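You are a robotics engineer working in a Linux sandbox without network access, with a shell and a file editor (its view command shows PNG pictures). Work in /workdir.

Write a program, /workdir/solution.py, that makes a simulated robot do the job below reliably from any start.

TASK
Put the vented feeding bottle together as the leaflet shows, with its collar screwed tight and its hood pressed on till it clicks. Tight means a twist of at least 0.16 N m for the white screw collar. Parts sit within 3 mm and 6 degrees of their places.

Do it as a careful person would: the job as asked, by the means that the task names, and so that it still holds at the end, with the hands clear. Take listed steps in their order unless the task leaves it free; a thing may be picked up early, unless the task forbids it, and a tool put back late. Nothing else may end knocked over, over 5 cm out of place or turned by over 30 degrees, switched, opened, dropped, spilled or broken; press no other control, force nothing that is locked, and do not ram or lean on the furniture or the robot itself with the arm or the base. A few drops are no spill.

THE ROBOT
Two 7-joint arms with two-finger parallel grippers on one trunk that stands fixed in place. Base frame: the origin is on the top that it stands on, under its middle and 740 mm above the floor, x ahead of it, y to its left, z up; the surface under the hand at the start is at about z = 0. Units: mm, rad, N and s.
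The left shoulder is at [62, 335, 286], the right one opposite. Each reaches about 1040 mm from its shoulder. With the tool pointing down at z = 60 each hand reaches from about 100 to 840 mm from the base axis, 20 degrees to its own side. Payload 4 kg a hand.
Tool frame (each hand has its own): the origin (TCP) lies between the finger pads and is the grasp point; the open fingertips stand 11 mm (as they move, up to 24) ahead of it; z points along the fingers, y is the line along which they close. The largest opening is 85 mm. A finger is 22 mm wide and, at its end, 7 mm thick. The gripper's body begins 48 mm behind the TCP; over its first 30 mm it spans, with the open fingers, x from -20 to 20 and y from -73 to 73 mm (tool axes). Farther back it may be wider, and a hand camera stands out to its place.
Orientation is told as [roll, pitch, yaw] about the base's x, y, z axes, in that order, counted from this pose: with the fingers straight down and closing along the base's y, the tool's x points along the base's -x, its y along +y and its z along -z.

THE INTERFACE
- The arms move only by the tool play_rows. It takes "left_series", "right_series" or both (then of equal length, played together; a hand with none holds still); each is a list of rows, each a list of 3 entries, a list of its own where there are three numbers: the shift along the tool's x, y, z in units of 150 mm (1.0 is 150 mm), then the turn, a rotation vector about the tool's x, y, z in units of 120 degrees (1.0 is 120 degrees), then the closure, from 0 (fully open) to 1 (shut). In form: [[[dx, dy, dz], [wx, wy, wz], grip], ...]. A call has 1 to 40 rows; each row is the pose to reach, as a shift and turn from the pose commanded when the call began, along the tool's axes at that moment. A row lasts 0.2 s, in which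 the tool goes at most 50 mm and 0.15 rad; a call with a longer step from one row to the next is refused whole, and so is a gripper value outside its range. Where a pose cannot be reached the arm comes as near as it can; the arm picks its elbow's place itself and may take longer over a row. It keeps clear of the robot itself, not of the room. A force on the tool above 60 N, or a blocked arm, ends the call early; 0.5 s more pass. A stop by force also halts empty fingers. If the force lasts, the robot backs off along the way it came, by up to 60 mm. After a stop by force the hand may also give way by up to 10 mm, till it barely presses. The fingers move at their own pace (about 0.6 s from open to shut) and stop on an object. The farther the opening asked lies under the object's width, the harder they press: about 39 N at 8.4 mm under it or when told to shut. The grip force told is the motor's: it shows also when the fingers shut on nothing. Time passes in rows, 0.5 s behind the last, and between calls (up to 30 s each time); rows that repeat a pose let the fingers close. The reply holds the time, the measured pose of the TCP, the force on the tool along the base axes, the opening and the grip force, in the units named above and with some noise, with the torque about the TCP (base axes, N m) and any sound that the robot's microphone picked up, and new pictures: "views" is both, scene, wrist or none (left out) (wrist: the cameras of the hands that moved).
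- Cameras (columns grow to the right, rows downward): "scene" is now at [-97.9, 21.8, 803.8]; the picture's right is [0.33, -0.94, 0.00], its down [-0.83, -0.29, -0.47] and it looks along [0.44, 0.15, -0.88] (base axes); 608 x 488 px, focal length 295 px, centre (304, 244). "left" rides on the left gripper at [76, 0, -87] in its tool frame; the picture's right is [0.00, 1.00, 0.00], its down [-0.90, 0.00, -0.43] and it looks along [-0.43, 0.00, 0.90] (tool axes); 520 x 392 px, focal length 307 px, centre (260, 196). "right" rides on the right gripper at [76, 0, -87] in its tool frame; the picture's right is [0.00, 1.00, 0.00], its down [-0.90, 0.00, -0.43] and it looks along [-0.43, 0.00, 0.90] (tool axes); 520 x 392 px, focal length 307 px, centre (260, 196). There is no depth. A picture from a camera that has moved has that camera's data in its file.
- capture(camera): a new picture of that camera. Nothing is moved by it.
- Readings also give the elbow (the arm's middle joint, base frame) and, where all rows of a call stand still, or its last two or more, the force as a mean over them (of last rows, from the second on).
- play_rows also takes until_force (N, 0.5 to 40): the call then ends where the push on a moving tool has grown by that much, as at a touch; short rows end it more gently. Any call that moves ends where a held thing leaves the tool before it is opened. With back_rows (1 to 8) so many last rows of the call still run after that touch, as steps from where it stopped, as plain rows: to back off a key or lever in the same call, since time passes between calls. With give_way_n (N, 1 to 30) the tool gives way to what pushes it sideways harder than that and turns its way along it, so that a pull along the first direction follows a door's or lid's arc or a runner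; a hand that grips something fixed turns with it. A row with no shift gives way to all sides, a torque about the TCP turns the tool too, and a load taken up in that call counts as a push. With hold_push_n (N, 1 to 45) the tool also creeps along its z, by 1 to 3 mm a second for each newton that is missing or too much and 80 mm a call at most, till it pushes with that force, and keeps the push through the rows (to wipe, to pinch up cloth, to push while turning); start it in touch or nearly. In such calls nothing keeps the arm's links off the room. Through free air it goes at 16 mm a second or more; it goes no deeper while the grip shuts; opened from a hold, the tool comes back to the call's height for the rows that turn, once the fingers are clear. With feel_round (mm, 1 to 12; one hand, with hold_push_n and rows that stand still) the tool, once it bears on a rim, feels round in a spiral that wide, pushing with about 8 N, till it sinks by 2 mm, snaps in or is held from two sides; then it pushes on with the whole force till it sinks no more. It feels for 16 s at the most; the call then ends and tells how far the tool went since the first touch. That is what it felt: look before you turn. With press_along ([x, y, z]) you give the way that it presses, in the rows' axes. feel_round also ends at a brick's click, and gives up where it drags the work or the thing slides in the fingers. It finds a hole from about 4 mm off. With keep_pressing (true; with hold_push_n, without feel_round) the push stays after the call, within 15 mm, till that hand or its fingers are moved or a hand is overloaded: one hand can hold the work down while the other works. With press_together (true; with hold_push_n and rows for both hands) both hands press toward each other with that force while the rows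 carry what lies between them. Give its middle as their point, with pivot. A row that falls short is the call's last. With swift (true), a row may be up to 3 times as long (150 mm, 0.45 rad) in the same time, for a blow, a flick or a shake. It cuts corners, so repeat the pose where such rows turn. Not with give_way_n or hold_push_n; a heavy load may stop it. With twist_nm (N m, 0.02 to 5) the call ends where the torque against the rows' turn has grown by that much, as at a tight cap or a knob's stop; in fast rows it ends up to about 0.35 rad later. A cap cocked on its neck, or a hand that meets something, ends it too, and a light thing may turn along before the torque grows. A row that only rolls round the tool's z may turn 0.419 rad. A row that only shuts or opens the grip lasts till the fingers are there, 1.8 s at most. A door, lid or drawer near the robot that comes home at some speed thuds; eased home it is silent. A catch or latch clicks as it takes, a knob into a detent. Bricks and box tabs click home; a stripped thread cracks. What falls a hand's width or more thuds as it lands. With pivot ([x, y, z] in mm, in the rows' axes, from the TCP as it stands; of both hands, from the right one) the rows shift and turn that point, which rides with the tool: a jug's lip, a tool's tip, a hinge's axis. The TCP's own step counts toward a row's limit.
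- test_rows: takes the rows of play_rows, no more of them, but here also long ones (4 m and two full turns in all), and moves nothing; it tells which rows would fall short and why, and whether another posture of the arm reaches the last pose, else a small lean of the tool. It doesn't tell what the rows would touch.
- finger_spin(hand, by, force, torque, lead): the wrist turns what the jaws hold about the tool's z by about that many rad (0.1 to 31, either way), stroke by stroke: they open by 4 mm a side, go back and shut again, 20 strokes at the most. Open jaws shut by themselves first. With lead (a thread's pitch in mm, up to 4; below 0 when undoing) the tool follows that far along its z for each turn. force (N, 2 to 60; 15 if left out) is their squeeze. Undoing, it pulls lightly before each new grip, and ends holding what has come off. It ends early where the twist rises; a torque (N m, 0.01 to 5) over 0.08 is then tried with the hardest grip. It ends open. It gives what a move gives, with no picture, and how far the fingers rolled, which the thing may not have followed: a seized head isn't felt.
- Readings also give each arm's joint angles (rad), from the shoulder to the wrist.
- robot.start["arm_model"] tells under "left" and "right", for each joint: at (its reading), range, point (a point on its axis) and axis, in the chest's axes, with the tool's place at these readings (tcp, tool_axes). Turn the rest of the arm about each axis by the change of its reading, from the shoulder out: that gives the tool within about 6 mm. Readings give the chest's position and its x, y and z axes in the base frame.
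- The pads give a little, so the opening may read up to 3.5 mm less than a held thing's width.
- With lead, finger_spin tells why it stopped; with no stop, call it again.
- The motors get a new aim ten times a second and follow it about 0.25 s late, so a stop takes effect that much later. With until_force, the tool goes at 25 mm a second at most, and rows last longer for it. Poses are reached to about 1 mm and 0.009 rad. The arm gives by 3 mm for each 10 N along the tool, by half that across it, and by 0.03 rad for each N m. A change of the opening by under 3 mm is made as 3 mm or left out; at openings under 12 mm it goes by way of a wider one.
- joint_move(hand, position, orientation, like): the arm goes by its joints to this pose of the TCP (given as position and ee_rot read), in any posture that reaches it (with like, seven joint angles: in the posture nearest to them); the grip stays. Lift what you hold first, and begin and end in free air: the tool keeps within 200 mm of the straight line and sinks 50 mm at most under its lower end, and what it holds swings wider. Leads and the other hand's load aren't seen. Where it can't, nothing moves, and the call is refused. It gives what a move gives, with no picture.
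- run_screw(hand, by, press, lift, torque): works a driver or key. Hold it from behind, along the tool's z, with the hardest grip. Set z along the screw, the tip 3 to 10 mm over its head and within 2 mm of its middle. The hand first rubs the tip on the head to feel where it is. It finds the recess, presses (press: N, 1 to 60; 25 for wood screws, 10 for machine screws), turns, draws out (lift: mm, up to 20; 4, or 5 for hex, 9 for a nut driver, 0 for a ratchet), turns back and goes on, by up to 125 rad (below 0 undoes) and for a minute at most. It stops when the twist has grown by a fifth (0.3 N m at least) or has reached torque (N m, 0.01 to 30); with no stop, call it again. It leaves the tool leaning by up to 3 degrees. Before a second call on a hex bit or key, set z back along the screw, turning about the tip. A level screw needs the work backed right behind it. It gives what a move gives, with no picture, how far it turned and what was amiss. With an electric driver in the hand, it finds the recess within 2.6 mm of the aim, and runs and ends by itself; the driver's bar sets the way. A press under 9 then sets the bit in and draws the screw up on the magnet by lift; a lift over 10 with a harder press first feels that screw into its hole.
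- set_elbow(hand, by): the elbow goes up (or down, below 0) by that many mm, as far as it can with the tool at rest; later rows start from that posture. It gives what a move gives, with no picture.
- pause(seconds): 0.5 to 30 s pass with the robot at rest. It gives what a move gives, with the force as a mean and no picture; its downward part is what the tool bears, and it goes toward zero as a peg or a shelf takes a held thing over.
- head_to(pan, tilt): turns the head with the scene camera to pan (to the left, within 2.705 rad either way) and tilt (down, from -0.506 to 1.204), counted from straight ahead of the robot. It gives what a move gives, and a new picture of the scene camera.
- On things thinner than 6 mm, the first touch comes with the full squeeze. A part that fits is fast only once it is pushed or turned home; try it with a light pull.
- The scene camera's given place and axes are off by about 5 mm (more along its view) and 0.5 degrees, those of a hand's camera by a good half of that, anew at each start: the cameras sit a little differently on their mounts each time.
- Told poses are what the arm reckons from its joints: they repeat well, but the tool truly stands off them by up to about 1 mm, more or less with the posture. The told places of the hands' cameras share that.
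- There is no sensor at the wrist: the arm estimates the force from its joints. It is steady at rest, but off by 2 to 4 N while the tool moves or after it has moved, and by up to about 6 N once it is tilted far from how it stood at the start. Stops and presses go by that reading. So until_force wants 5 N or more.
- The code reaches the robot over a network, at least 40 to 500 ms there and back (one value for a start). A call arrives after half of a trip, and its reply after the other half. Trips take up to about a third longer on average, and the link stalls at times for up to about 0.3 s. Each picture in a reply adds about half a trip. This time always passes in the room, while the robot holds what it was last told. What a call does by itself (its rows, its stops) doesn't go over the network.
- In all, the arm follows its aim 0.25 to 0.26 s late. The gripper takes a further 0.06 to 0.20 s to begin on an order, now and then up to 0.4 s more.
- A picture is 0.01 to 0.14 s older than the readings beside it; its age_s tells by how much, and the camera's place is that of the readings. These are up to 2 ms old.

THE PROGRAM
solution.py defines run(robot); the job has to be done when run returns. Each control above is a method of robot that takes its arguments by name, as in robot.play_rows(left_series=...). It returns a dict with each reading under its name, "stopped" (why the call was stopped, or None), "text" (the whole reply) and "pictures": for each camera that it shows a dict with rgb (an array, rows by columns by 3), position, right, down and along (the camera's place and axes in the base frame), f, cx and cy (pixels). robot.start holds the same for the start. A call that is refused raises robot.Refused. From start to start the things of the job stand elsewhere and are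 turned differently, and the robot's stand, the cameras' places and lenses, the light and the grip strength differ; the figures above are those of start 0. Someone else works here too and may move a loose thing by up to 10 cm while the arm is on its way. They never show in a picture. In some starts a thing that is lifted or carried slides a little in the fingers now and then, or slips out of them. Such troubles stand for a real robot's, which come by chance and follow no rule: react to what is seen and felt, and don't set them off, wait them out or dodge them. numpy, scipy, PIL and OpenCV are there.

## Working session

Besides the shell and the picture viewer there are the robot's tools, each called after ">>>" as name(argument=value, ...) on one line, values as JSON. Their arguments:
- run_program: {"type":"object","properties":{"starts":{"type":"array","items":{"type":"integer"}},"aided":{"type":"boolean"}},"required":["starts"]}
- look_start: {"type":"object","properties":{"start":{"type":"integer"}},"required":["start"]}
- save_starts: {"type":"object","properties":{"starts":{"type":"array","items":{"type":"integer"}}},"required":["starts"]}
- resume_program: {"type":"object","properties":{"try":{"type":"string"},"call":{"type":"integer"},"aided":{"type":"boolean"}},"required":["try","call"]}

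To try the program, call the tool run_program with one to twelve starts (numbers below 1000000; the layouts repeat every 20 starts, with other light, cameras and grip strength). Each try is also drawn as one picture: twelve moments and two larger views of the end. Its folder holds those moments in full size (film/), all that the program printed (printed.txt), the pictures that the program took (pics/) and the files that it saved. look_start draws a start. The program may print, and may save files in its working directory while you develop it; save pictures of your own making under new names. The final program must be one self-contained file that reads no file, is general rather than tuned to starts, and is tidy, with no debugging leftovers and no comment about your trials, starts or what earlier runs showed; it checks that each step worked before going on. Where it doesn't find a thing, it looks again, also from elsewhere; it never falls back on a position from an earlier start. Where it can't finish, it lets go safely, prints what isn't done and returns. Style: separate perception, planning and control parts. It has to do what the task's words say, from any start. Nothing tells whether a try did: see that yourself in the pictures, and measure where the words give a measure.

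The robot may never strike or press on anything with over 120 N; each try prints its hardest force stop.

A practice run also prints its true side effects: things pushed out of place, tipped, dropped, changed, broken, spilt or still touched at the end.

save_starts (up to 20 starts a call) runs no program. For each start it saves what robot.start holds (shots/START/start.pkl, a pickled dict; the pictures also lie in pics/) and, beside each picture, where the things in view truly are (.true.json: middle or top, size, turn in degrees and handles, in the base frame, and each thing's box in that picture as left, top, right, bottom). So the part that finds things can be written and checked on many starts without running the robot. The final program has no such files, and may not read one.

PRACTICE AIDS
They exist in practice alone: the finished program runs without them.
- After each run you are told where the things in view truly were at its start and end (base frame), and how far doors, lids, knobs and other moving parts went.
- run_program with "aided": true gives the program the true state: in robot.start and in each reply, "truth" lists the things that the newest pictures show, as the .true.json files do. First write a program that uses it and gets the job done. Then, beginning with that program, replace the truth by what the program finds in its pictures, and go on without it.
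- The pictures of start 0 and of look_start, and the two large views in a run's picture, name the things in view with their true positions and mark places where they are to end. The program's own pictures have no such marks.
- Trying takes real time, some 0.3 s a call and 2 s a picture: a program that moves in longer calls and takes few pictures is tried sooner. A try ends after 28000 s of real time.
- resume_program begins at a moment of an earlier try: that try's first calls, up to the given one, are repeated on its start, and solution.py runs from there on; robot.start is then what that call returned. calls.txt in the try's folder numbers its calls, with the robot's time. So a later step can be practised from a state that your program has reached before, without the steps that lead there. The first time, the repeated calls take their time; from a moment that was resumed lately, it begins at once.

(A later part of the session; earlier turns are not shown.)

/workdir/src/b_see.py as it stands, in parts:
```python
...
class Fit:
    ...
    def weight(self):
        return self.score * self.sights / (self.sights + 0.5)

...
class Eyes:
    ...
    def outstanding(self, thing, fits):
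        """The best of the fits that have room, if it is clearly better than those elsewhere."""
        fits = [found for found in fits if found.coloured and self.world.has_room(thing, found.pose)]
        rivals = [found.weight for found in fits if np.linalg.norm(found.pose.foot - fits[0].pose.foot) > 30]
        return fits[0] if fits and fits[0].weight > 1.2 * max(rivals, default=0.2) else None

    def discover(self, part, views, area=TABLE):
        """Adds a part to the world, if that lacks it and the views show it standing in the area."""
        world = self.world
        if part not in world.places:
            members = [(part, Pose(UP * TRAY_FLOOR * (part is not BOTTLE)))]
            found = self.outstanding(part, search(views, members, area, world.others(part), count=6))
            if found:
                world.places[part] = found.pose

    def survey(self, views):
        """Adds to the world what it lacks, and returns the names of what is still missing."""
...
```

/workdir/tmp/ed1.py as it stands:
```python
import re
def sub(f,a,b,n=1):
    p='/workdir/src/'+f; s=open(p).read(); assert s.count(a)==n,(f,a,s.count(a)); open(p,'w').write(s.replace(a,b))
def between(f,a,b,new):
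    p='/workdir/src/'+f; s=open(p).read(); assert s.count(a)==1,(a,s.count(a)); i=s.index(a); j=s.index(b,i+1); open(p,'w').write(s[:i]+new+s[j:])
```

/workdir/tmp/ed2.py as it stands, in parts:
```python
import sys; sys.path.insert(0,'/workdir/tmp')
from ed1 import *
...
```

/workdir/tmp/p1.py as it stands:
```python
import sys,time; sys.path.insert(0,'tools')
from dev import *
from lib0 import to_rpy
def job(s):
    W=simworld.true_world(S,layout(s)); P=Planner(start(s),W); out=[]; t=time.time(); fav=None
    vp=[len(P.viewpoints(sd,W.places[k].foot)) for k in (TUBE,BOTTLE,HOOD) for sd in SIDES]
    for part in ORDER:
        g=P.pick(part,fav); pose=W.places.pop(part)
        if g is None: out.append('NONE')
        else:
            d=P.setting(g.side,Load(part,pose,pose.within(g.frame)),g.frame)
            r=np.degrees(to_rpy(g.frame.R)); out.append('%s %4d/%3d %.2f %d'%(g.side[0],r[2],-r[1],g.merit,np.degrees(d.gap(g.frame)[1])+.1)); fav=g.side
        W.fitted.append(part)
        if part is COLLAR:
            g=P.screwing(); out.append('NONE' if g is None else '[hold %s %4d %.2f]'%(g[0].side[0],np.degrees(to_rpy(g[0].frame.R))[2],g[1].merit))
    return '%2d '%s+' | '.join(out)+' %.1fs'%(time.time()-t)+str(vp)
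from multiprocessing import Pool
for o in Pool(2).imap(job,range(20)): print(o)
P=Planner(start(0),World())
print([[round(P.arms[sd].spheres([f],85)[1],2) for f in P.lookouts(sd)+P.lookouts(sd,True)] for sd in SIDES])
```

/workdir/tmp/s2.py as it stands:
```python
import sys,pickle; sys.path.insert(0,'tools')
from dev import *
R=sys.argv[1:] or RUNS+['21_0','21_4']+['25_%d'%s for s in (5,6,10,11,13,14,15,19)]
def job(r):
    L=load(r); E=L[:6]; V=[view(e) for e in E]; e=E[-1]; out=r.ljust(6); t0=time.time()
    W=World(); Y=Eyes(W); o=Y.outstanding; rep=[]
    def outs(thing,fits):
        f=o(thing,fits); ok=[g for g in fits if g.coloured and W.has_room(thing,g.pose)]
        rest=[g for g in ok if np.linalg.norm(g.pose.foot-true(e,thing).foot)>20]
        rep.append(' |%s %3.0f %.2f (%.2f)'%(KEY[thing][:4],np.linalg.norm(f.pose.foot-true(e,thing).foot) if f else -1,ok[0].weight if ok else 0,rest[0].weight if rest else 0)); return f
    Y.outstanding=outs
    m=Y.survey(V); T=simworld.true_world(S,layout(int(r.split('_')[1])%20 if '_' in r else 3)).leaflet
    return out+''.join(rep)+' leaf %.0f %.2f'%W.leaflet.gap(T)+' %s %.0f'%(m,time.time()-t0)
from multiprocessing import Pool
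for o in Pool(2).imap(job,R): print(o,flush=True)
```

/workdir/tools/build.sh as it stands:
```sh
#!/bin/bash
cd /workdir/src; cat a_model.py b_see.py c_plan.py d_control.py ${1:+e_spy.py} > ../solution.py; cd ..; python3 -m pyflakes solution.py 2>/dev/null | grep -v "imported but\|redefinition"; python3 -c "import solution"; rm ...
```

```bash
cd /workdir; export OMP_NUM_THREADS=1 OPENBLAS_NUM_THREADS=1; python3 - <<'E'
import sys; sys.path.insert(0,'/workdir/tmp')
from ed1 import *
B='b_see.py'
sub(B,"self.sights / (self.sights + 0.5)","self.sights / (self.sights + 1.0)")
sub(B,"1.2 * max(rivals, default=0.2)","1.2 * max(rivals, default=0.0)")
sub(B,"""            if found:
                world.places[part] = found.pose

    def survey""","""            if found and found.weight > 0.24:
                world.places[part] = found.pose

    def survey""")
E
tools/build.sh spy; python3 tmp/s2.py; python3 tmp/p1.py 2>&1 | tail -22 | cut -c1-200
```

```text
1679 solution.py
19     |plug   2 0.49 (0.13) |teat   0 0.57 (0.00) |tube   1 0.48 (0.00) |hood   2 0.61 (0.00) |coll   2 0.49 (0.20) |bott   2 0.61 (0.33) leaf 3 0.00 [] 14
20_0   |plug   2 0.40 (0.00) |teat   4 0.61 (0.10) |tube   3 0.38 (0.00) |hood   4 0.59 (0.38) |coll   4 0.56 (0.18) |bott   2 0.42 (0.21) leaf 5 0.00 [] 13
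20_1   |plug   1 0.49 (0.18) |teat   2 0.56 (0.14) |tube   4 0.49 (0.00) |hood   1 0.56 (0.20) |coll   1 0.53 (0.16) |bott   1 0.45 (0.00) leaf 1 0.01 [] 14
20_2   |plug   1 0.46 (0.00) |teat   4 0.50 (0.00) |tube   3 0.50 (0.00) |hood   3 0.42 (0.11) |coll   3 0.46 (0.16) |bott   2 0.39 (0.20) leaf 5 0.02 [] 14
20_4   |plug   2 0.51 (0.00) |teat   3 0.53 (0.00) |tube   1 0.42 (0.00) |hood   3 0.53 (0.39) |coll   3 0.50 (0.15) |bott   5 0.34 (0.19) leaf 3 0.00 [] 14
20_5   |plug   3 0.51 (0.00) |teat   3 0.61 (0.13) |tube   5 0.43 (0.00) |hood   3 0.64 (0.38) |coll   3 0.52 (0.18) |bott   4 0.50 (0.26) leaf 5 0.00 [] 14
20_7   |plug   4 0.43 (0.12) |teat   2 0.44 (0.00) |tube   1 0.42 (0.00) |hood   7 0.40 (0.00) |coll   6 0.40 (0.14) |bott   1 0.42 (0.00) leaf 17 0.02 [] 13
20_8   |plug   5 0.48 (0.00) |teat   4 0.60 (0.00) |tube   6 0.53 (0.00) |hood   4 0.59 (0.21) |coll   3 0.51 (0.15) |bott   6 0.51 (0.31) leaf 2 0.01 [] 14
20_9   |plug   3 0.39 (0.00) |teat   0 0.58 (0.00) |tube   3 0.42 (0.00) |hood   2 0.51 (0.28) |coll   2 0.52 (0.15) |bott   2 0.43 (0.20) leaf 8 0.01 [] 13
20_12  |plug   5 0.43 (0.09) |teat   3 0.42 (0.12) |tube   4 0.47 (0.00) |hood   4 0.36 (0.13) |coll   4 0.43 (0.13) |bott   3 0.48 (0.33) leaf 17 0.01 [] 13
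20_15  |plug   4 0.60 (0.16) |teat   5 0.64 (0.13) |tube   4 0.52 (0.00) |hood   4 0.39 (0.15) |coll   5 0.50 (0.16) |bott   5 0.55 (0.17) leaf 18 0.00 [] 13
20_17  |plug   2 0.46 (0.18) |teat   2 0.50 (0.00) |tube   4 0.45 (0.00) |hood   7 0.34 (0.00) |coll   1 0.37 (0.13) |bott   1 0.45 (0.16) leaf 3 0.00 [] 13
20_18  |plug   1 0.51 (0.00) |teat   3 0.56 (0.12) |tube   1 0.49 (0.00) |hood   4 0.62 (0.00) |coll   3 0.47 (0.14) |bott   2 0.48 (0.15) leaf 14 0.00 [] 13
21_0   |plug   2 0.40 (0.00) |teat   4 0.60 (0.10) |tube   3 0.39 (0.00) |hood   4 0.59 (0.38) |coll   4 0.56 (0.18) |bott   2 0.42 (0.22) leaf 5 0.00 [] 13
21_4   |plug   2 0.52 (0.00) |teat   3 0.55 (0.00) |tube   0 0.41 (0.00) |hood   4 0.54 (0.40) |coll   3 0.51 (0.15) |bott   4 0.34 (0.19) leaf 3 0.00 [] 15
25_5   |plug   3 0.51 (0.00) |teat   3 0.61 (0.13) |tube   5 0.43 (0.00) |hood   3 0.64 (0.38) |coll   3 0.52 (0.18) |bott   4 0.50 (0.26) leaf 5 0.00 [] 14
25_6   |plug   3 0.44 (0.00) |teat   3 0.62 (0.00) |tube   3 0.42 (0.00) |hood   3 0.61 (0.29) |coll   3 0.54 (0.15) |bott   4 0.61 (0.22) leaf 2 0.00 [] 15
25_10  |plug   4 0.54 (0.00) |teat   4 0.58 (0.17) |tube   4 0.53 (0.00) |hood   2 0.57 (0.21) |coll   3 0.53 (0.09) |bott   4 0.45 (0.32) leaf 1 0.00 [] 14
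25_11  |plug   4 0.61 (0.00) |teat   4 0.66 (0.00) |tube   3 0.56 (0.00) |hood   3 0.63 (0.15) |coll   4 0.54 (0.13) |bott   3 0.60 (0.17) leaf 5 0.01 [] 14
25_13  |plug   1 0.61 (0.15) |teat   1 0.62 (0.00) |tube   1 0.61 (0.10) |hood   1 0.55 (0.12) |coll   1 0.51 (0.15) |bott   2 0.49 (0.19) leaf 2 0.00 [] 14
25_14  |plug   2 0.57 (0.11) |teat   3 0.65 (0.00) |tube   1 0.57 (0.00) |hood   3 0.61 (0.18) |coll   3 0.52 (0.09) |bott   3 0.55 (0.32) leaf 3 0.02 [] 15
25_15  |plug   4 0.60 (0.16) |teat   5 0.65 (0.12) |tube   4 0.51 (0.00) |hood   4 0.38 (0.13) |coll   5 0.50 (0.17) |bott   4 0.55 (0.17) leaf 17 0.00 [] 14
25_19  |plug   2 0.34 (0.00) |teat   2 0.46 (0.16) |tube   2 0.29 (0.00) |hood   6 0.40 (0.24) |coll   5 0.46 (0.17) |bott   1 0.46 (0.16) leaf 11 0.02 [] 15
multiprocessing.pool.RemoteTraceback: 
"""
Traceback (most recent call last):
  File "/workdir/tmp/p1.py", line 11, in job
    d=P.setting(g.side,Load(part,pose,pose.within(g.frame)),g.frame)
                       ~~~~^^^^^^^^^^^^^^^^^^^^^^^^^^^^^^^^
TypeError: Load.__init__() missing 1 required positional argument: 'bias'
"""

The above exception was the direct cause of the following exception:

Traceback (most recent call last):
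  File "/workdir/tmp/p1.py", line 18, in <module>
    for o in Pool(2).imap(job,range(20)): print(o)
             ~~~~~~~~~~~~^^^^^^^^^^^^^^^
TypeError: Load.__init__() missing 1 required positional argument: 'bias'
```

```bash
cd /workdir; export OMP_NUM_THREADS=1 OPENBLAS_NUM_THREADS=1; sed -i 's/Load(part,pose,pose.within(g.frame))/Load(part,pose,pose.within(g.frame),np.zeros(3))/' tmp/p1.py; python3 tmp/p1.py 2>&1 | tail -22 | cut -c1-220
```

```text
 0 r  -95/-12 0.44 0 | r -131/  0 0.65 0 | r -120/  0 0.59 0 | r -131/  0 0.60 0 | [hold r  119 0.52] | l -156/  0 0.50 0 4.3s[3, 3, 3, 3, 3, 3]
 1 r -131/  0 0.94 0 | r  -72/  0 0.74 0 | r  -36/  0 0.29 0 | r -108/  0 0.27 0 | [hold l -127 0.63] | r -131/  0 0.70 0 4.4s[3, 3, 3, 3, 3, 3]
 2 r -156/  0 0.82 0 | r  -59/  0 0.64 0 | l  119/  0 0.40 0 | l   59/  0 0.55 0 | [hold l -127 0.42] | l  168/  0 0.43 0 3.5s[3, 3, 3, 3, 3, 3]
 3 r -144/  0 0.85 0 | r -131/  0 0.64 0 | l  119/  0 0.47 0 | l   72/  0 0.66 0 | [hold r  127 0.43] | l -167/ 12 0.45 0 3.5s[3, 3, 3, 3, 3, 3]
 4 r  -84/-12 0.41 0 | r  -95/  0 0.67 0 | r  144/  0 0.34 0 | r -131/  0 0.62 0 | [hold l -127 0.48] | l -156/  0 0.54 0 4.4s[3, 3, 3, 3, 3, 3]
 5 r  144/ 24 0.08 0 | r  156/ 24 0.06 0 | r  168/ 11 0.10 0 | r -108/  0 0.05 0 | [hold l -142 0.20] | r -156/ 12 0.08 0 4.9s[3, 3, 3, 3, 3, 3]
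 6 r  -72/-12 0.50 0 | r -120/  0 0.52 0 | l  119/ 11 0.30 0 | l   59/  0 0.70 0 | [hold r  119 0.55] | l -167/  0 0.72 0 3.8s[3, 3, 3, 3, 3, 3]
 7 l  119/  0 0.93 0 | l  144/  0 0.72 0 | l  180/  0 0.63 0 | r  168/  0 0.68 0 | [hold r   97 0.68] | r -131/  0 0.74 0 2.7s[3, 3, 3, 3, 3, 3]
 8 r -144/  0 0.70 0 | r -131/  0 0.69 0 | l  132/  0 0.38 0 | l   48/  0 0.74 0 | [hold r  119 0.51] | l  180/  0 0.60 0 4.2s[3, 3, 3, 3, 3, 3]
 9 r  -84/-12 0.57 0 | r -120/  0 0.51 0 | r  144/  0 0.32 0 | r -108/  0 0.55 0 | [hold l -120 0.28] | l   59/  0 0.59 0 4.6s[3, 3, 3, 3, 3, 3]
10 r -144/  0 0.73 0 | r  -59/  0 0.75 0 | l  132/  0 0.36 0 | l   48/  0 0.49 0 | [hold l -120 0.50] | l  144/  0 0.67 0 4.2s[3, 3, 3, 3, 3, 3]
11 r -131/  0 0.79 0 | r -144/  0 0.72 0 | l  144/  0 0.37 0 | l   48/  0 0.57 0 | [hold r  119 0.41] | l  144/  0 0.68 0 4.0s[3, 3, 3, 3, 3, 3]
12 r  -59/-12 0.61 0 | r -144/  0 0.70 0 | l  119/ 11 0.13 0 | l   84/  0 0.67 0 | [hold r  119 0.50] | l -167/ 12 0.50 0 3.6s[3, 3, 3, 3, 3, 3]
13 r -144/  0 0.86 0 | r  -84/  0 0.70 0 | l   72/  0 0.46 0 | l   59/  0 0.73 0 | [hold r  135 0.51] | l -167/ 12 0.51 0 3.5s[3, 3, 3, 3, 3, 3]
14 r  -48/  0 0.62 0 | r -120/  0 0.57 0 | l  132/  0 0.39 0 | l   59/  0 0.72 0 | [hold r  127 0.53] | l  180/  0 0.66 0 3.7s[3, 3, 3, 3, 3, 3]
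15 r -131/  0 0.92 0 | r  144/  0 0.66 0 | r -144/  0 0.04 0 | r  168/-12 0.36 0 | [hold r   97 0.66] | r  168/-24 0.28 0 3.3s[3, 3, 3, 3, 3, 3]
16 r  168/ 11 0.57 0 | r -120/  0 0.58 0 | l   84/  0 0.53 0 | l   59/  0 0.77 0 | [hold l -135 0.59] | l  180/  0 0.59 0 3.5s[3, 3, 3, 3, 3, 3]
17 r -144/  0 0.93 0 | r  144/  0 0.74 0 | r -144/  0 0.72 0 | r  180/-12 0.31 0 | [hold r   90 0.68] | r  180/-23 0.23 0 2.8s[3, 3, 3, 3, 3, 3]
18 l  156/  0 0.89 0 | l  156/  0 0.78 0 | r -167/  0 0.61 0 | r  168/  0 0.88 0 | [hold r   97 0.68] | r  -95/  0 0.70 0 2.7s[3, 3, 3, 3, 3, 3]
19 l  180/ 11 0.50 0 | r -131/  0 0.57 0 | r  -48/  0 0.60 0 | r -131/  0 0.66 0 | [hold r  112 0.53] | l -167/  0 0.63 0 4.0s[3, 3, 3, 3, 3, 3]
[[1.03, 1.35, 1.09, 2.04, 0.54, 2.11, 0.68], [1.03, 1.35, 1.09, 2.04, 0.54, 2.11, 0.68]]
```

>>> run_program(starts=[19,21,22,23,27,28,29,32,36,37,38,25], aided=true)

```text
start 19: the program ran to its end; ended at 522 s after 215 calls; force stops 0; side effects: none; picture: runs/027_start19/film.png
truly, at the start (base frame, mm): wide-neck feeding bottle middle [282.0, 145.0, 63.0], turned -81.0 degrees; blue vent tube middle [295.0, 333.0, 65.0], turned -89.0 degrees; green vent plug middle [280.0, 263.0, 13.0], turned -89.0 degrees; yellow latex teat middle [272.0, -2.0, 25.0], turned -96.0 degrees; white screw collar middle [298.0, -73.0, 21.0], turned -96.0 degrees; blue teat hood middle [258.0, -137.0, 25.0], turned -96.0 degrees; feeding bottle leaflet middle [557.0, 174.0, 133.0], turned -90.0 degrees; teat parts tray middle [280.0, -71.0, 7.0], turned -96.0 degrees; vent parts tray middle [285.0, 298.0, 32.0], turned -89.0 degrees
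truly, at the end (base frame, mm): wide-neck feeding bottle middle [282.0, 145.0, 63.0], turned -82.0 degrees; yellow latex teat middle [281.0, 145.0, 156.0], turned 174.0 degrees; white screw collar middle [282.0, 145.0, 131.0], turned -96.0 degrees; blue teat hood middle [282.0, 145.0, 163.0], turned -96.0 degrees; vent parts tray middle [285.0, 298.0, 32.0], turned -89.0 degrees; feeding bottle leaflet middle [557.0, 174.0, 133.0], turned -90.0 degrees; teat parts tray middle [280.0, -71.0, 7.0], turned -96.0 degrees
214 The bottle is put together: the collar is tight and the hood has clicked.

start 21: the program ran to its end; ended at 575 s after 211 calls; force stops 0; side effects: none; picture: runs/027_start21/film.png
truly, at the start (base frame, mm): wide-neck feeding bottle middle [360.0, -84.0, 63.0], turned 148.0 degrees; blue vent tube middle [525.0, -191.0, 65.0], turned 135.0 degrees; green vent plug middle [485.0, -131.0, 13.0], turned 135.0 degrees; yellow latex teat middle [303.0, 11.0, 25.0], turned 138.0 degrees; white screw collar middle [231.0, 32.0, 21.0], turned 138.0 degrees; blue teat hood middle [203.0, 102.0, 25.0], turned 138.0 degrees; feeding bottle leaflet middle [205.0, -190.0, 133.0], turned 135.0 degrees; vent parts tray middle [507.0, -159.0, 32.0], turned 135.0 degrees; teat parts tray middle [243.0, 45.0, 7.0], turned 138.0 degrees
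truly, at the end (base frame, mm): wide-neck feeding bottle middle [361.0, -84.0, 63.0], turned 149.0 degrees; blue vent tube middle [361.0, -85.0, 73.0], turned 138.0 degrees; yellow latex teat middle [361.0, -84.0, 156.0], turned 139.0 degrees; white screw collar middle [361.0, -84.0, 131.0], turned 139.0 degrees; blue teat hood middle [361.0, -84.0, 163.0], turned 138.0 degrees; feeding bottle leaflet middle [205.0, -190.0, 133.0], turned 135.0 degrees; vent parts tray middle [507.0, -159.0, 32.0], turned 135.0 degrees; teat parts tray middle [243.0, 45.0, 7.0], turned 138.0 degrees
210 The bottle is put together: the collar is tight and the hood has clicked.

start 22: the program ran to its end; ended at 489 s after 222 calls; force stops 0; side effects: none; picture: runs/027_start22/film.png
truly, at the start (base frame, mm): wide-neck feeding bottle middle [216.0, -18.0, 63.0], turned -55.0 degrees; blue vent tube middle [222.0, 169.0, 65.0], turned -81.0 degrees; green vent plug middle [218.0, 98.0, 13.0], turned -81.0 degrees; yellow latex teat middle [194.0, -155.0, 25.0], turned -77.0 degrees; white screw collar middle [241.0, -214.0, 21.0], turned -77.0 degrees; blue teat hood middle [225.0, -288.0, 25.0], turned -77.0 degrees; feeding bottle leaflet middle [480.0, 20.0, 133.0], turned -104.0 degrees; vent parts tray middle [217.0, 133.0, 32.0], turned -81.0 degrees; teat parts tray middle [224.0, -218.0, 7.0], turned -77.0 degrees
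truly, at the end (base frame, mm): wide-neck feeding bottle middle [216.0, -17.0, 63.0], turned -55.0 degrees; yellow latex teat middle [215.0, -17.0, 156.0], turned 110.0 degrees; white screw collar middle [216.0, -17.0, 131.0], turned -80.0 degrees; blue teat hood middle [216.0, -17.0, 163.0], turned -69.0 degrees; feeding bottle leaflet middle [480.0, 20.0, 133.0], turned -104.0 degrees; vent parts tray middle [217.0, 133.0, 32.0], turned -81.0 degrees; teat parts tray middle [223.0, -218.0, 7.0], turned -77.0 degrees
181 Another attempt is needed: the hood is not where it was.
221 The bottle is put together: the collar is tight and the hood has clicked.

start 23: the program ran to its end; ended at 489 s after 221 calls; force stops 0; side effects: none; picture: runs/027_start23/film.png
truly, at the start (base frame, mm): wide-neck feeding bottle middle [223.0, 4.0, 63.0], turned -103.0 degrees; blue vent tube middle [240.0, 183.0, 65.0], turned -93.0 degrees; green vent plug middle [221.0, 114.0, 13.0], turned -93.0 degrees; yellow latex teat middle [208.0, -106.0, 25.0], turned -104.0 degrees; white screw collar middle [225.0, -180.0, 21.0], turned -104.0 degrees; blue teat hood middle [177.0, -239.0, 25.0], turned -104.0 degrees; feeding bottle leaflet middle [505.0, -2.0, 133.0], turned -87.0 degrees; vent parts tray middle [228.0, 149.0, 32.0], turned -93.0 degrees; teat parts tray middle [207.0, -176.0, 7.0], turned -104.0 degrees
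truly, at the end (base frame, mm): wide-neck feeding bottle middle [221.0, 5.0, 63.0], turned -102.0 degrees; blue vent tube middle [221.0, 5.0, 73.0], turned -94.0 degrees; yellow latex teat middle [221.0, 5.0, 156.0], turned -135.0 degrees; white screw collar middle [221.0, 5.0, 131.0], turned -117.0 degrees; blue teat hood middle [221.0, 5.0, 163.0], turned -99.0 degrees; vent parts tray middle [228.0, 149.0, 32.0], turned -93.0 degrees; feeding bottle leaflet middle [505.0, -2.0, 133.0], turned -87.0 degrees; teat parts tray middle [207.0, -176.0, 7.0], turned -104.0 degrees
220 The bottle is put together: the collar is tight and the hood has clicked.

start 27: the program ran to its end; ended at 471 s after 221 calls; force stops 0; side effects: none; picture: runs/027_start27/film.png
truly, at the start (base frame, mm): wide-neck feeding bottle middle [441.0, -47.0, 63.0], turned -15.0 degrees; blue vent tube middle [260.0, -53.0, 65.0], turned -1.0 degrees; green vent plug middle [329.0, -69.0, 13.0], turned -1.0 degrees; yellow latex teat middle [538.0, -118.0, 25.0], turned -3.0 degrees; white screw collar middle [608.0, -89.0, 21.0], turned -3.0 degrees; blue teat hood middle [674.0, -125.0, 25.0], turned -3.0 degrees; feeding bottle leaflet middle [532.0, 171.0, 133.0], turned -14.0 degrees; teat parts tray middle [607.0, -107.0, 7.0], turned -3.0 degrees; vent parts tray middle [295.0, -63.0, 32.0], turned -1.0 degrees
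truly, at the end (base frame, mm): wide-neck feeding bottle middle [441.0, -43.0, 63.0], turned -15.0 degrees; yellow latex teat middle [441.0, -43.0, 156.0], turned -1.0 degrees; white screw collar middle [441.0, -43.0, 131.0], turned -2.0 degrees; blue teat hood middle [441.0, -43.0, 163.0], turned -3.0 degrees; feeding bottle leaflet middle [532.0, 171.0, 133.0], turned -14.0 degrees; vent parts tray middle [295.0, -63.0, 32.0], turned -1.0 degrees; teat parts tray middle [607.0, -107.0, 7.0], turned -3.0 degrees
90 Another attempt is needed: the fingers didn't get hold of the teat.
220 The bottle is put together: the collar is tight and the hood has clicked.

start 28: the program ran to its end; ended at 490 s after 199 calls; force stops 0; side effects: none; picture: runs/027_start28/film.png
truly, at the start (base frame, mm): wide-neck feeding bottle middle [227.0, 65.0, 63.0], turned -84.0 degrees; blue vent tube middle [276.0, 252.0, 65.0], turned -98.0 degrees; green vent plug middle [252.0, 184.0, 13.0], turned -98.0 degrees; yellow latex teat middle [232.0, -45.0, 25.0], turned -104.0 degrees; white screw collar middle [247.0, -119.0, 21.0], turned -104.0 degrees; blue teat hood middle [199.0, -176.0, 25.0], turned -104.0 degrees; feeding bottle leaflet middle [504.0, 76.0, 133.0], turned -84.0 degrees; vent parts tray middle [261.0, 218.0, 32.0], turned -98.0 degrees; teat parts tray middle [230.0, -114.0, 7.0], turned -104.0 degrees
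truly, at the end (base frame, mm): wide-neck feeding bottle middle [227.0, 65.0, 63.0], turned -84.0 degrees; blue vent tube middle [226.0, 66.0, 73.0], turned -97.0 degrees; green vent plug middle [227.0, 65.0, 136.0], turned -98.0 degrees; yellow latex teat middle [227.0, 65.0, 161.0], turned -104.0 degrees; white screw collar middle [247.0, -119.0, 21.0], turned -104.0 degrees; blue teat hood middle [199.0, -176.0, 25.0], turned -104.0 degrees; feeding bottle leaflet middle [504.0, 76.0, 133.0], turned -84.0 degrees; teat parts tray middle [230.0, -114.0, 7.0], turned -104.0 degrees
117 Another attempt is needed: the teat doesn't sit right.
136 Another attempt is needed: the bottle is not where it was.
199 Stopped, because the teat is not to be found. Not done: the teat is not fitted; the screw collar is not fitted; the hood is not fitted; the collar is not tight; the hood has not clicked.

start 29: the program ran to its end; ended at 494 s after 235 calls; force stops 0; side effects: none; picture: runs/027_start29/film.png
truly, at the start (base frame, mm): wide-neck feeding bottle middle [252.0, 127.0, 63.0], turned -84.0 degrees; blue vent tube middle [262.0, 301.0, 65.0], turned -93.0 degrees; green vent plug middle [243.0, 232.0, 13.0], turned -93.0 degrees; yellow latex teat middle [272.0, 5.0, 25.0], turned -96.0 degrees; white screw collar middle [297.0, -66.0, 21.0], turned -96.0 degrees; blue teat hood middle [257.0, -130.0, 25.0], turned -96.0 degrees; feeding bottle leaflet middle [503.0, 193.0, 133.0], turned -99.0 degrees; teat parts tray middle [279.0, -64.0, 7.0], turned -96.0 degrees
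truly, at the end (base frame, mm): wide-neck feeding bottle middle [252.0, 125.0, 63.0], turned -83.0 degrees; yellow latex teat middle [252.0, 126.0, 156.0], turned -97.0 degrees; white screw collar middle [252.0, 125.0, 131.0], turned -95.0 degrees; blue teat hood middle [252.0, 125.0, 163.0], turned -96.0 degrees; feeding bottle leaflet middle [503.0, 193.0, 133.0], turned -99.0 degrees; vent parts tray middle [250.0, 267.0, 32.0], turned -93.0 degrees; teat parts tray middle [280.0, -64.0, 7.0], turned -96.0 degrees
60 Another attempt is needed: the vent plug is not where it was.
234 The bottle is put together: the collar is tight and the hood has clicked.

start 32: the program ran to its end; ended at 506 s after 219 calls; force stops 0; side effects: none; picture: runs/027_start32/film.png
truly, at the start (base frame, mm): wide-neck feeding bottle middle [231.0, 40.0, 63.0], turned -79.0 degrees; blue vent tube middle [283.0, 263.0, 65.0], turned -103.0 degrees; green vent plug middle [253.0, 198.0, 13.0], turned -103.0 degrees; yellow latex teat middle [167.0, -56.0, 25.0], turned -92.0 degrees; white screw collar middle [197.0, -125.0, 21.0], turned -92.0 degrees; blue teat hood middle [162.0, -192.0, 25.0], turned -92.0 degrees; feeding bottle leaflet middle [505.0, -7.0, 133.0], turned -83.0 degrees; vent parts tray middle [265.0, 231.0, 32.0], turned -103.0 degrees; teat parts tray middle [179.0, -124.0, 7.0], turned -92.0 degrees
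truly, at the end (base frame, mm): wide-neck feeding bottle middle [228.0, 40.0, 63.0], turned -78.0 degrees; blue vent tube middle [229.0, 40.0, 73.0], turned -112.0 degrees; yellow latex teat middle [229.0, 40.0, 156.0], turned -42.0 degrees; white screw collar middle [228.0, 40.0, 131.0], turned -92.0 degrees; blue teat hood middle [228.0, 40.0, 163.0], turned -92.0 degrees; feeding bottle leaflet middle [505.0, -7.0, 133.0], turned -83.0 degrees; teat parts tray middle [179.0, -124.0, 7.0], turned -92.0 degrees; vent parts tray middle [265.0, 231.0, 32.0], turned -103.0 degrees
218 The bottle is put together: the collar is tight and the hood has clicked.

start 36: the program ran to its end; ended at 516 s after 206 calls; force stops 0; side effects: none; picture: runs/027_start36/film.png
truly, at the start (base frame, mm): wide-neck feeding bottle middle [221.0, 40.0, 63.0], turned -84.0 degrees; blue vent tube middle [197.0, 237.0, 65.0], turned -81.0 degrees; green vent plug middle [193.0, 166.0, 13.0], turned -81.0 degrees; yellow latex teat middle [240.0, -91.0, 25.0], turned -100.0 degrees; white screw collar middle [261.0, -164.0, 21.0], turned -100.0 degrees; blue teat hood middle [216.0, -225.0, 25.0], turned -100.0 degrees; feeding bottle leaflet middle [567.0, -113.0, 133.0], turned -93.0 degrees; teat parts tray middle [243.0, -161.0, 7.0], turned -100.0 degrees; vent parts tray middle [192.0, 201.0, 32.0], turned -81.0 degrees
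truly, at the end (base frame, mm): wide-neck feeding bottle middle [223.0, 40.0, 63.0], turned -91.0 degrees; yellow latex teat middle [223.0, 40.0, 156.0], turned -109.0 degrees; white screw collar middle [223.0, 40.0, 131.0], turned -111.0 degrees; blue teat hood middle [223.0, 40.0, 163.0], turned -104.0 degrees; vent parts tray middle [192.0, 201.0, 32.0], turned -81.0 degrees; teat parts tray middle [243.0, -161.0, 7.0], turned -100.0 degrees
205 The bottle is put together: the collar is tight and the hood has clicked.

start 37: the program ran to its end; ended at 539 s after 227 calls; force stops 0; side effects: none; picture: runs/027_start37/film.png
truly, at the start (base frame, mm): wide-neck feeding bottle middle [540.0, -92.0, 63.0], turned 13.0 degrees; blue vent tube middle [349.0, -83.0, 65.0], turned -18.0 degrees; green vent plug middle [411.0, -119.0, 13.0], turned -18.0 degrees; yellow latex teat middle [656.0, -106.0, 25.0], turned 0.0 degrees; white screw collar middle [724.0, -73.0, 21.0], turned 0.0 degrees; blue teat hood middle [792.0, -105.0, 25.0], turned 0.0 degrees; feeding bottle leaflet middle [574.0, 195.0, 133.0], turned -18.0 degrees; vent parts tray middle [379.0, -104.0, 32.0], turned -18.0 degrees
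truly, at the end (base frame, mm): wide-neck feeding bottle middle [539.0, -95.0, 63.0], turned 8.0 degrees; yellow latex teat middle [540.0, -95.0, 156.0], turned -4.0 degrees; white screw collar middle [539.0, -95.0, 131.0], turned -4.0 degrees; blue teat hood middle [539.0, -95.0, 163.0], turned 0.0 degrees; vent parts tray middle [379.0, -104.0, 32.0], turned -18.0 degrees; feeding bottle leaflet middle [574.0, 195.0, 133.0], turned -18.0 degrees; teat parts tray middle [724.0, -91.0, 7.0], turned 0.0 degrees
57 Another attempt is needed: the vent plug is not where it was.
226 The bottle is put together: the collar is tight and the hood has clicked.

start 38: the program ran to its end; ended at 516 s after 215 calls; force stops 0; side effects: none; picture: runs/027_start38/film.png
truly, at the start (base frame, mm): wide-neck feeding bottle middle [450.0, -82.0, 63.0], turned 10.0 degrees; blue vent tube middle [239.0, -121.0, 65.0], turned 8.0 degrees; green vent plug middle [310.0, -127.0, 13.0], turned 8.0 degrees; yellow latex teat middle [546.0, -136.0, 25.0], turned 2.0 degrees; white screw collar middle [613.0, -101.0, 21.0], turned 2.0 degrees; blue teat hood middle [682.0, -131.0, 25.0], turned 2.0 degrees; feeding bottle leaflet middle [376.0, 230.0, 133.0], turned 15.0 degrees; vent parts tray middle [275.0, -126.0, 32.0], turned 8.0 degrees; teat parts tray middle [614.0, -119.0, 7.0], turned 2.0 degrees
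truly, at the end (base frame, mm): wide-neck feeding bottle middle [453.0, -81.0, 63.0], turned 11.0 degrees; yellow latex teat middle [453.0, -81.0, 156.0], turned -117.0 degrees; white screw collar middle [453.0, -81.0, 131.0], turned 3.0 degrees; blue teat hood middle [453.0, -81.0, 163.0], turned 2.0 degrees; teat parts tray middle [614.0, -119.0, 7.0], turned 2.0 degrees; vent parts tray middle [275.0, -126.0, 32.0], turned 8.0 degrees; feeding bottle leaflet middle [376.0, 230.0, 133.0], turned 15.0 degrees
214 The bottle is put together: the collar is tight and the hood has clicked.

start 25: the program ran to its end; ended at 331 s after 145 calls; force stops 0; side effects: none; picture: runs/027_start25/film.png
truly, at the start (base frame, mm): wide-neck feeding bottle middle [130.0, 130.0, 63.0], turned -78.0 degrees; blue vent tube middle [201.0, 337.0, 65.0], turned -89.0 degrees; green vent plug middle [187.0, 266.0, 13.0], turned -89.0 degrees; yellow latex teat middle [189.0, -4.0, 25.0], turned -65.0 degrees; white screw collar middle [248.0, -52.0, 21.0], turned -65.0 degrees; blue teat hood middle [246.0, -128.0, 25.0], turned -65.0 degrees; feeding bottle leaflet middle [508.0, 105.0, 133.0], turned -93.0 degrees; teat parts tray middle [231.0, -60.0, 7.0], turned -65.0 degrees; vent parts tray middle [191.0, 302.0, 32.0], turned -89.0 degrees
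truly, at the end (base frame, mm): wide-neck feeding bottle middle [132.0, 129.0, 63.0], turned -81.0 degrees; blue vent tube middle [131.0, 129.0, 73.0], turned -84.0 degrees; green vent plug middle [57.0, 48.0, 9.0], turned -162.0 degrees; yellow latex teat middle [189.0, -4.0, 25.0], turned -65.0 degrees; white screw collar middle [248.0, -52.0, 21.0], turned -65.0 degrees; blue teat hood middle [246.0, -128.0, 25.0], turned -65.0 degrees; feeding bottle leaflet middle [508.0, 105.0, 133.0], turned -93.0 degrees; teat parts tray middle [231.0, -60.0, 7.0], turned -65.0 degrees
67 Another attempt is needed: the vent plug slipped out of the fingers.
72 Another attempt is needed: no hand can take the vent plug.
74 Another attempt is needed: no hand can take the vent plug.
107 Another attempt is needed: no hand can take the vent plug.
109 Another attempt is needed: no hand can take the vent plug.
111 Another attempt is needed: no hand can take the vent plug.
143 Another attempt is needed: no hand can take the vent plug.
145 Stopped, because 7 attempts at the vent plug went wrong. Not done: the vent plug is not fitted; the teat is not fitted; the screw collar is not fitted; the hood is not fitted; the collar is not tight; the hood has not clicked.
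```

```bash
cd /workdir; sed -n '/take_up teat/,$p' runs/027_start28/trace.txt | cut -c1-190; echo; sed -n '/take_up vent plug/,$p' runs/027_start25/trace.txt | cut -c1-190; grep -B3 -A3 '!! Another' runs/027_start{27,22,29,37}/trace.txt -h | cut -c1-170; grep -h misfit runs/027*/trace.txt | grep True | awk '{print $NF}' | sort -g | tail -8 | xargs
```

```text
101 take_up teat 0.67/0.8 33.6 10.9 [-0.2  0.5 23.3] [-1.3  0.   2.1]
104 follow teat True 0.82/0.8 [ 1.   0.1 -0.6  0.2] [ 1.1  0.1 -0.7  0. ] err [-0.4  0.1  0.8] tilt 0.0/0 30.8 4.7
104 locate bottle True 0.85/0.7 err [-0.7 -0.2  0. ] tilt 0.0/0
107 follow teat True 0.81/0.8 [ 1.2 -0.3 -1.3  0.6] [ 1.1 -0.3 -1.1  0. ] err [-0.6 -0.2  0.7] tilt 0.0/0 30.8 4.7
109   feel 6.0 True z 171.3 seat [-0.   0.7  7.5]
111   feel 6.0 True z 169.0 goal [ 0.2 -0.3 15.4]
115 inspect teat 0.80/1.0 [-0.2  1.   4.1] err [-0.8 -0.2 -1.4] tilt 0.4/0
117 inspect teat 0.77/2.0 [0.1 0.7 4.2] err [-0.7 -0.5 -1.3] tilt 0.2/0
117 !! Another attempt is needed: the teat doesn't sit right.
118   rivals teat [([204.0, 161.0], 0.11), ([143.0, -4.0], 0.08), ([250.0, 21.0], 0.04), ([226.0, 68.0], 0.0)]
118 locate teat False  err [ -27.    30.2 -137. ] tilt 0.0/0
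118 locate bottle True 0.70/0.7 err [-0.9 -0.3 -5.5] tilt 0.0/0
118 inspect teat 0.75/1.0 [ 0.1 -0.2  2.2] err [-0.9 -0.7 -3.3] tilt 0.8/0
122 measure l teat True 0.85/1.0 err [-0.3 -0.3 -3.2] tilt 0.8/0 [1.3 1.6 5.8] misfit +0.1
124 measure l teat True 0.86/1.0 err [-0.1 -0.1 -2.3] tilt 0.8/0 [1.3 1.5 6.1] misfit +1.8
127   feel 7.0 False z 165.9 goal [-0.2  0.2 -0.6]
128 measure l teat True 0.82/1.0 err [-0.3 -0.2 -1.9] tilt 0.8/0 [1.3 1.4 6.3] misfit +0.4
131 take_up teat 0.64/0.8 35.6 26.6 [-0.2  0.2 22.8] [ 1.3  0.  -1.4]
134 follow teat True 0.66/0.8 [ 0.7  0.4 -1.6  3. ] [ 0.4  0.4 -0.5 -0. ] err [-0.4  0.5 -0.9] tilt 0.5/1 35.6 26.6
134   rivals bottle [([330.0, 159.0], 0.06), ([257.0, 131.0], 0.05)]
134 locate bottle False  err [-26.9 -47.3 -28. ] tilt 0.0/0
136 follow teat True 0.66/0.8 [ 0.4 -0.2 -1.5  2.8] [ 0.1 -0.2 -0.4 -0. ] err [ 0.1  0.7 -0.6] tilt 0.1/1 35.6 26.9
136   rivals bottle [([226.0, 66.0], 0.34), ([261.0, 156.0], 0.07), ([216.0, 125.0], 0.07), ([224.0, 166.0], 0.03)]
136 locate bottle False 0.29/0.3 err [ -20.9  -35.3 -118. ] tilt 0.0/1
136 !! Another attempt is needed: the bottle is not where it was.
141   feel 6.0 True z 166.4 seat [0.5 0.7 3.1]
145   rivals teat [([272.0, 112.0], 0.15), ([232.0, 121.0], 0.12), ([204.0, 161.0], 0.12), ([318.0, 216.0], 0.06)]
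145 locate teat False 0.29/1.0 err [  -0.2    1.1 -136. ] tilt 0.0/1
145   rivals bottle [([227.0, 66.0], 0.29), ([257.0, 142.0], 0.06), ([242.0, -27.0], 0.06), ([141.0, 35.0], 0.03)]
145 locate bottle False  err [-0.9  0.7 -4.5] tilt 0.0/1
148   rivals teat [([204.0, 161.0], 0.13), ([297.0, 65.0], 0.13), ([206.0, -15.0], 0.12), ([234.0, 115.0], 0.11)]
148 locate teat False  err [  -0.2    1.1 -136. ] tilt 0.0/1
148   rivals bottle [([227.0, 66.0], 0.4), ([369.0, -58.0], 0.15), ([169.0, -7.0], 0.09), ([209.0, -18.0], 0.08)]
148 locate bottle False 0.58/0.3 err [-0.9  0.7 -4.5] tilt 0.0/1
150   rivals teat [([206.0, -16.0], 0.13), ([307.0, 147.0], 0.13), ([297.0, 65.0], 0.11), ([236.0, 112.0], 0.09)]
150 locate teat False  err [  -0.2    1.1 -136. ] tilt 0.0/1
150   rivals bottle [([227.0, 66.0], 0.47), ([265.0, -104.0], 0.15), ([403.0, 16.0], 0.09), ([203.0, -19.0], 0.08)]
150 locate bottle False  err [-0.9  0.7 -4.5] tilt 0.0/1
152   rivals teat [([310.0, 147.0], 0.14), ([141.0, -3.0], 0.11), ([441.0, 22.0], 0.0), ([453.0, -104.0], 0.0)]
152 locate teat False  err [  -0.2    1.1 -136. ] tilt 0.0/1
152   rivals bottle [([227.0, 66.0], 0.5), ([264.0, -104.0], 0.13), ([423.0, -19.0], 0.1), ([433.0, -31.0], 0.07)]
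152 locate bottle False  err [-0.9  0.7 -4.5] tilt 0.0/1
159   rivals teat [([310.0, 147.0], 0.14), ([142.0, -4.0], 0.13), ([187.0, 112.0], 0.11), ([441.0, 22.0], 0.0)]
159 locate teat False 0.13/5.0 err [  -0.2    1.1 -136. ] tilt 0.0/1
159   rivals bottle [([226.0, 66.0], 0.54), ([265.0, -104.0], 0.15), ([423.0, -19.0], 0.11), ([195.0, -17.0], 0.08)]
159 locate bottle False  err [-0.9  0.7 -4.5] tilt 0.0/1
161   rivals teat [([309.0, 147.0], 0.14), ([142.0, -4.0], 0.12), ([441.0, 22.0], 0.0), ([453.0, -104.0], 0.0)]
161 locate teat False  err [  -0.2    1.1 -136. ] tilt 0.0/1
161   rivals bottle [([226.0, 65.0], 0.56), ([421.0, -18.0], 0.15), ([265.0, -104.0], 0.11), ([258.0, -33.0], 0.11)]
161 locate bottle False  err [-0.9  0.7 -4.5] tilt 0.0/1
163   rivals teat [([307.0, 148.0], 0.14), ([141.0, -2.0], 0.13), ([441.0, 22.0], 0.0), ([453.0, -104.0], 0.0)]
163 locate teat False  err [  -0.2    1.1 -136. ] tilt 0.0/1
163   rivals bottle [([227.0, 65.0], 0.58), ([421.0, -16.0], 0.13), ([265.0, -104.0], 0.1), ([260.0, -35.0], 0.1)]
163 locate bottle False  err [-0.9  0.7 -4.5] tilt 0.0/1
179   rivals teat [([306.0, 148.0], 0.14), ([140.0, -3.0], 0.13), ([300.0, -41.0], 0.13), ([215.0, -18.0], 0.12)]
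179 locate teat False  err [  -0.2    1.1 -136. ] tilt 0.0/1
179   rivals bottle [([226.0, 66.0], 0.62), ([308.0, -550.0], 0.09), ([532.0, 85.0], 0.08), ([542.0, 29.0], 0.07)]
179 locate bottle False 0.35/0.4 err [-0.9  0.7 -4.5] tilt 0.0/1
199   rivals teat [([241.0, -124.0], 0.23), ([142.0, -5.0], 0.14), ([151.0, -54.0], 0.13), ([301.0, -41.0], 0.13)]
199 locate teat False  err [  -0.2    1.1 -136. ] tilt 0.0/1
199   rivals bottle [([226.0, 66.0], 0.66), ([303.0, -549.0], 0.1), ([532.0, 84.0], 0.08), ([540.0, 33.0], 0.07)]
199 locate bottle False 0.35/0.4 err [-0.9  0.7 -4.5] tilt 0.0/1
199 !! Stopped, because the teat is not to be found. Not done: the teat is not fitted; the screw collar is not fitted; the hood is not fitted; the collar is not tight; the hood has not click
199 end t 489.8

 65 take_up vent plug 0.66/0.7 23.9 43.3 [ 4.1 -0.4 25.3] [ 0.1 -0.   0.1]
 67     play_rows heard: thud
 67 !! Another attempt is needed: the vent plug slipped out of the fingers.
 71 locate vent plug True 0.83/1.0 err [2.4 2.2 4. ] tilt 0.0/0
 72 locate bottle True 0.75/0.8 err [0.2 0.9 0. ] tilt 0.0/0
 72 !! Another attempt is needed: no hand can take the vent plug.
 73 locate vent plug True 0.83/1.0 err [2.5 2.3 4. ] tilt 0.0/0
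 74 locate bottle True 0.75/0.8 err [0.2 0.9 0. ] tilt 0.0/0
 74 !! Another attempt is needed: no hand can take the vent plug.
 91 locate vent plug True 0.56/3.9 err [3.2 0.7 4. ] tilt 0.0/0
107 locate bottle True 0.70/3.7 err [0.7 0.7 0. ] tilt 0.0/0
107 !! Another attempt is needed: no hand can take the vent plug.
108 locate vent plug True 0.74/1.0 err [2.8 1.2 4. ] tilt 0.0/0
109 locate bottle True 0.77/0.8 err [-0.2  1.1  0. ] tilt 0.0/0
109 !! Another attempt is needed: no hand can take the vent plug.
110 locate vent plug True 0.75/1.0 err [2.7 1.1 4. ] tilt 0.0/0
111 locate bottle True 0.77/0.8 err [-0.1  1.1  0. ] tilt 0.0/0
111 !! Another attempt is needed: no hand can take the vent plug.
127 locate vent plug True 0.56/3.9 err [3.5 0.4 4. ] tilt 0.0/0
143 locate bottle True 0.69/3.7 err [0.9 0.9 0. ] tilt 0.0/0
143 !! Another attempt is needed: no hand can take the vent plug.
144 locate vent plug True 0.76/1.0 err [2.5 1.1 4. ] tilt 0.0/0
145 locate bottle True 0.77/0.8 err [-0.1  1.2  0. ] tilt 0.0/0
145 !! Stopped, because 7 attempts at the vent plug went wrong. Not done: the vent plug is not fitted; the teat is not fitted; the screw collar is not fitted; the hood is not fitted; the col
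145 end t 327.7
 85   feel 7.0 False z 31.9 goal [-0.9 -0.4  0.1]
 86 measure r teat True 0.83/1.0 err [ 0.  -0.1 -0.1] tilt 0.0/0 [ 0.2 -2.   1.4] misfit +0.6
 90 take_hold failed 31.9 18.7
 90 !! Another attempt is needed: the fingers didn't get hold of the teat.
 94 locate teat True 0.81/1.0 err [-1.1  0.2  0. ] tilt 0.0/0
 95 locate bottle True 0.55/0.5 err [-1.2 -0.3  0. ] tilt 0.0/0
 99 measure r teat True 0.77/1.0 err [-1.3  0.1  0. ] tilt 0.0/0 [ 0.2 -2.   1.5] misfit +0.1
--
166 inspect screw collar 0.55/0.8 [0.4 0.  0.5] err [ 0.6 -0.6  0.5] tilt 0.5/0
179 measure l hood True 0.69/1.0 err [ 0.3  0.1 -0. ] tilt 0.0/0 [-2.9  0.1  2.4] misfit +0.2
181 measure l hood False 0.16/1.0 NOCOL err [-20.7 -47.9  -0. ] tilt 0.0/0 [-2.9  0.1  2.5] misfit -0.2
181 !! Another attempt is needed: the hood is not where it was.
183 locate hood True 0.69/1.0 err [-0.9  0.4  0. ] tilt 0.0/0
184 locate bottle False 0.13/0.1 err [ 0.1 -0.6  0. ] tilt 0.0/0
187   rivals bottle [([216.0, -17.0], 0.2), ([312.0, -95.0], 0.15), ([53.0, -5.0], 0.06), ([321.0, -239.0], 0.03)]
--
 56 measure r vent plug True 0.89/1.0 err [0.6 0.1 0. ] tilt 0.0/0 [-1.5  2.1  4.6] misfit +0.3
 59   feel 7.0 False z 37.1 goal [-0.4 -0.  -0.8]
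 60 measure r vent plug False 0.11/0.8 NOCOL err [ 20.6 -80.9   0. ] tilt 0.0/0 [-1.5  2.   4.5] misfit -0.3
 60 !! Another attempt is needed: the vent plug is not where it was.
 64 locate vent plug True 0.82/1.0 err [-0.6 -0.2  0. ] tilt 0.0/0
 65 locate bottle True 0.67/0.7 err [ 0.6 -0.1  0. ] tilt 0.0/0
 69 measure r vent plug True 0.86/0.9 err [0.5 0.3 0. ] tilt 0.0/0 [-1.5  2.   4.6] misfit +0.8
--
 51 inspect vent tube 0.80/1.0 [ 0.4 -0.8 -0.4] err [-0.9  0.4 -0.4] tilt 0.5/0
 55 measure r vent plug True 0.95/1.0 err [-0.3  0.8  0. ] tilt 0.0/0 [-1.8 -0.4 -7. ] misfit +0.3
 57 measure r vent plug False 0.94/1.0 err [ 15.7 -25.2   0. ] tilt 0.0/0 [-1.8 -0.4 -7.2] misfit -0.3
 57 !! Another attempt is needed: the vent plug is not where it was.
 59 locate vent plug True 0.91/1.0 err [0.3 0.9 0. ] tilt 0.0/0
 60 locate bottle True 0.66/0.5 err [-0.8 -0.3  0. ] tilt 0.0/0
 69 measure l vent plug True 0.91/1.0 err [-1.2 -2.8  0. ] tilt 0.0/0 [-0.  -0.4  2.1] misfit +0.5
+2.3 +2.5 +2.7 +2.7 +2.8 +3.0 +3.3 +4.1
```

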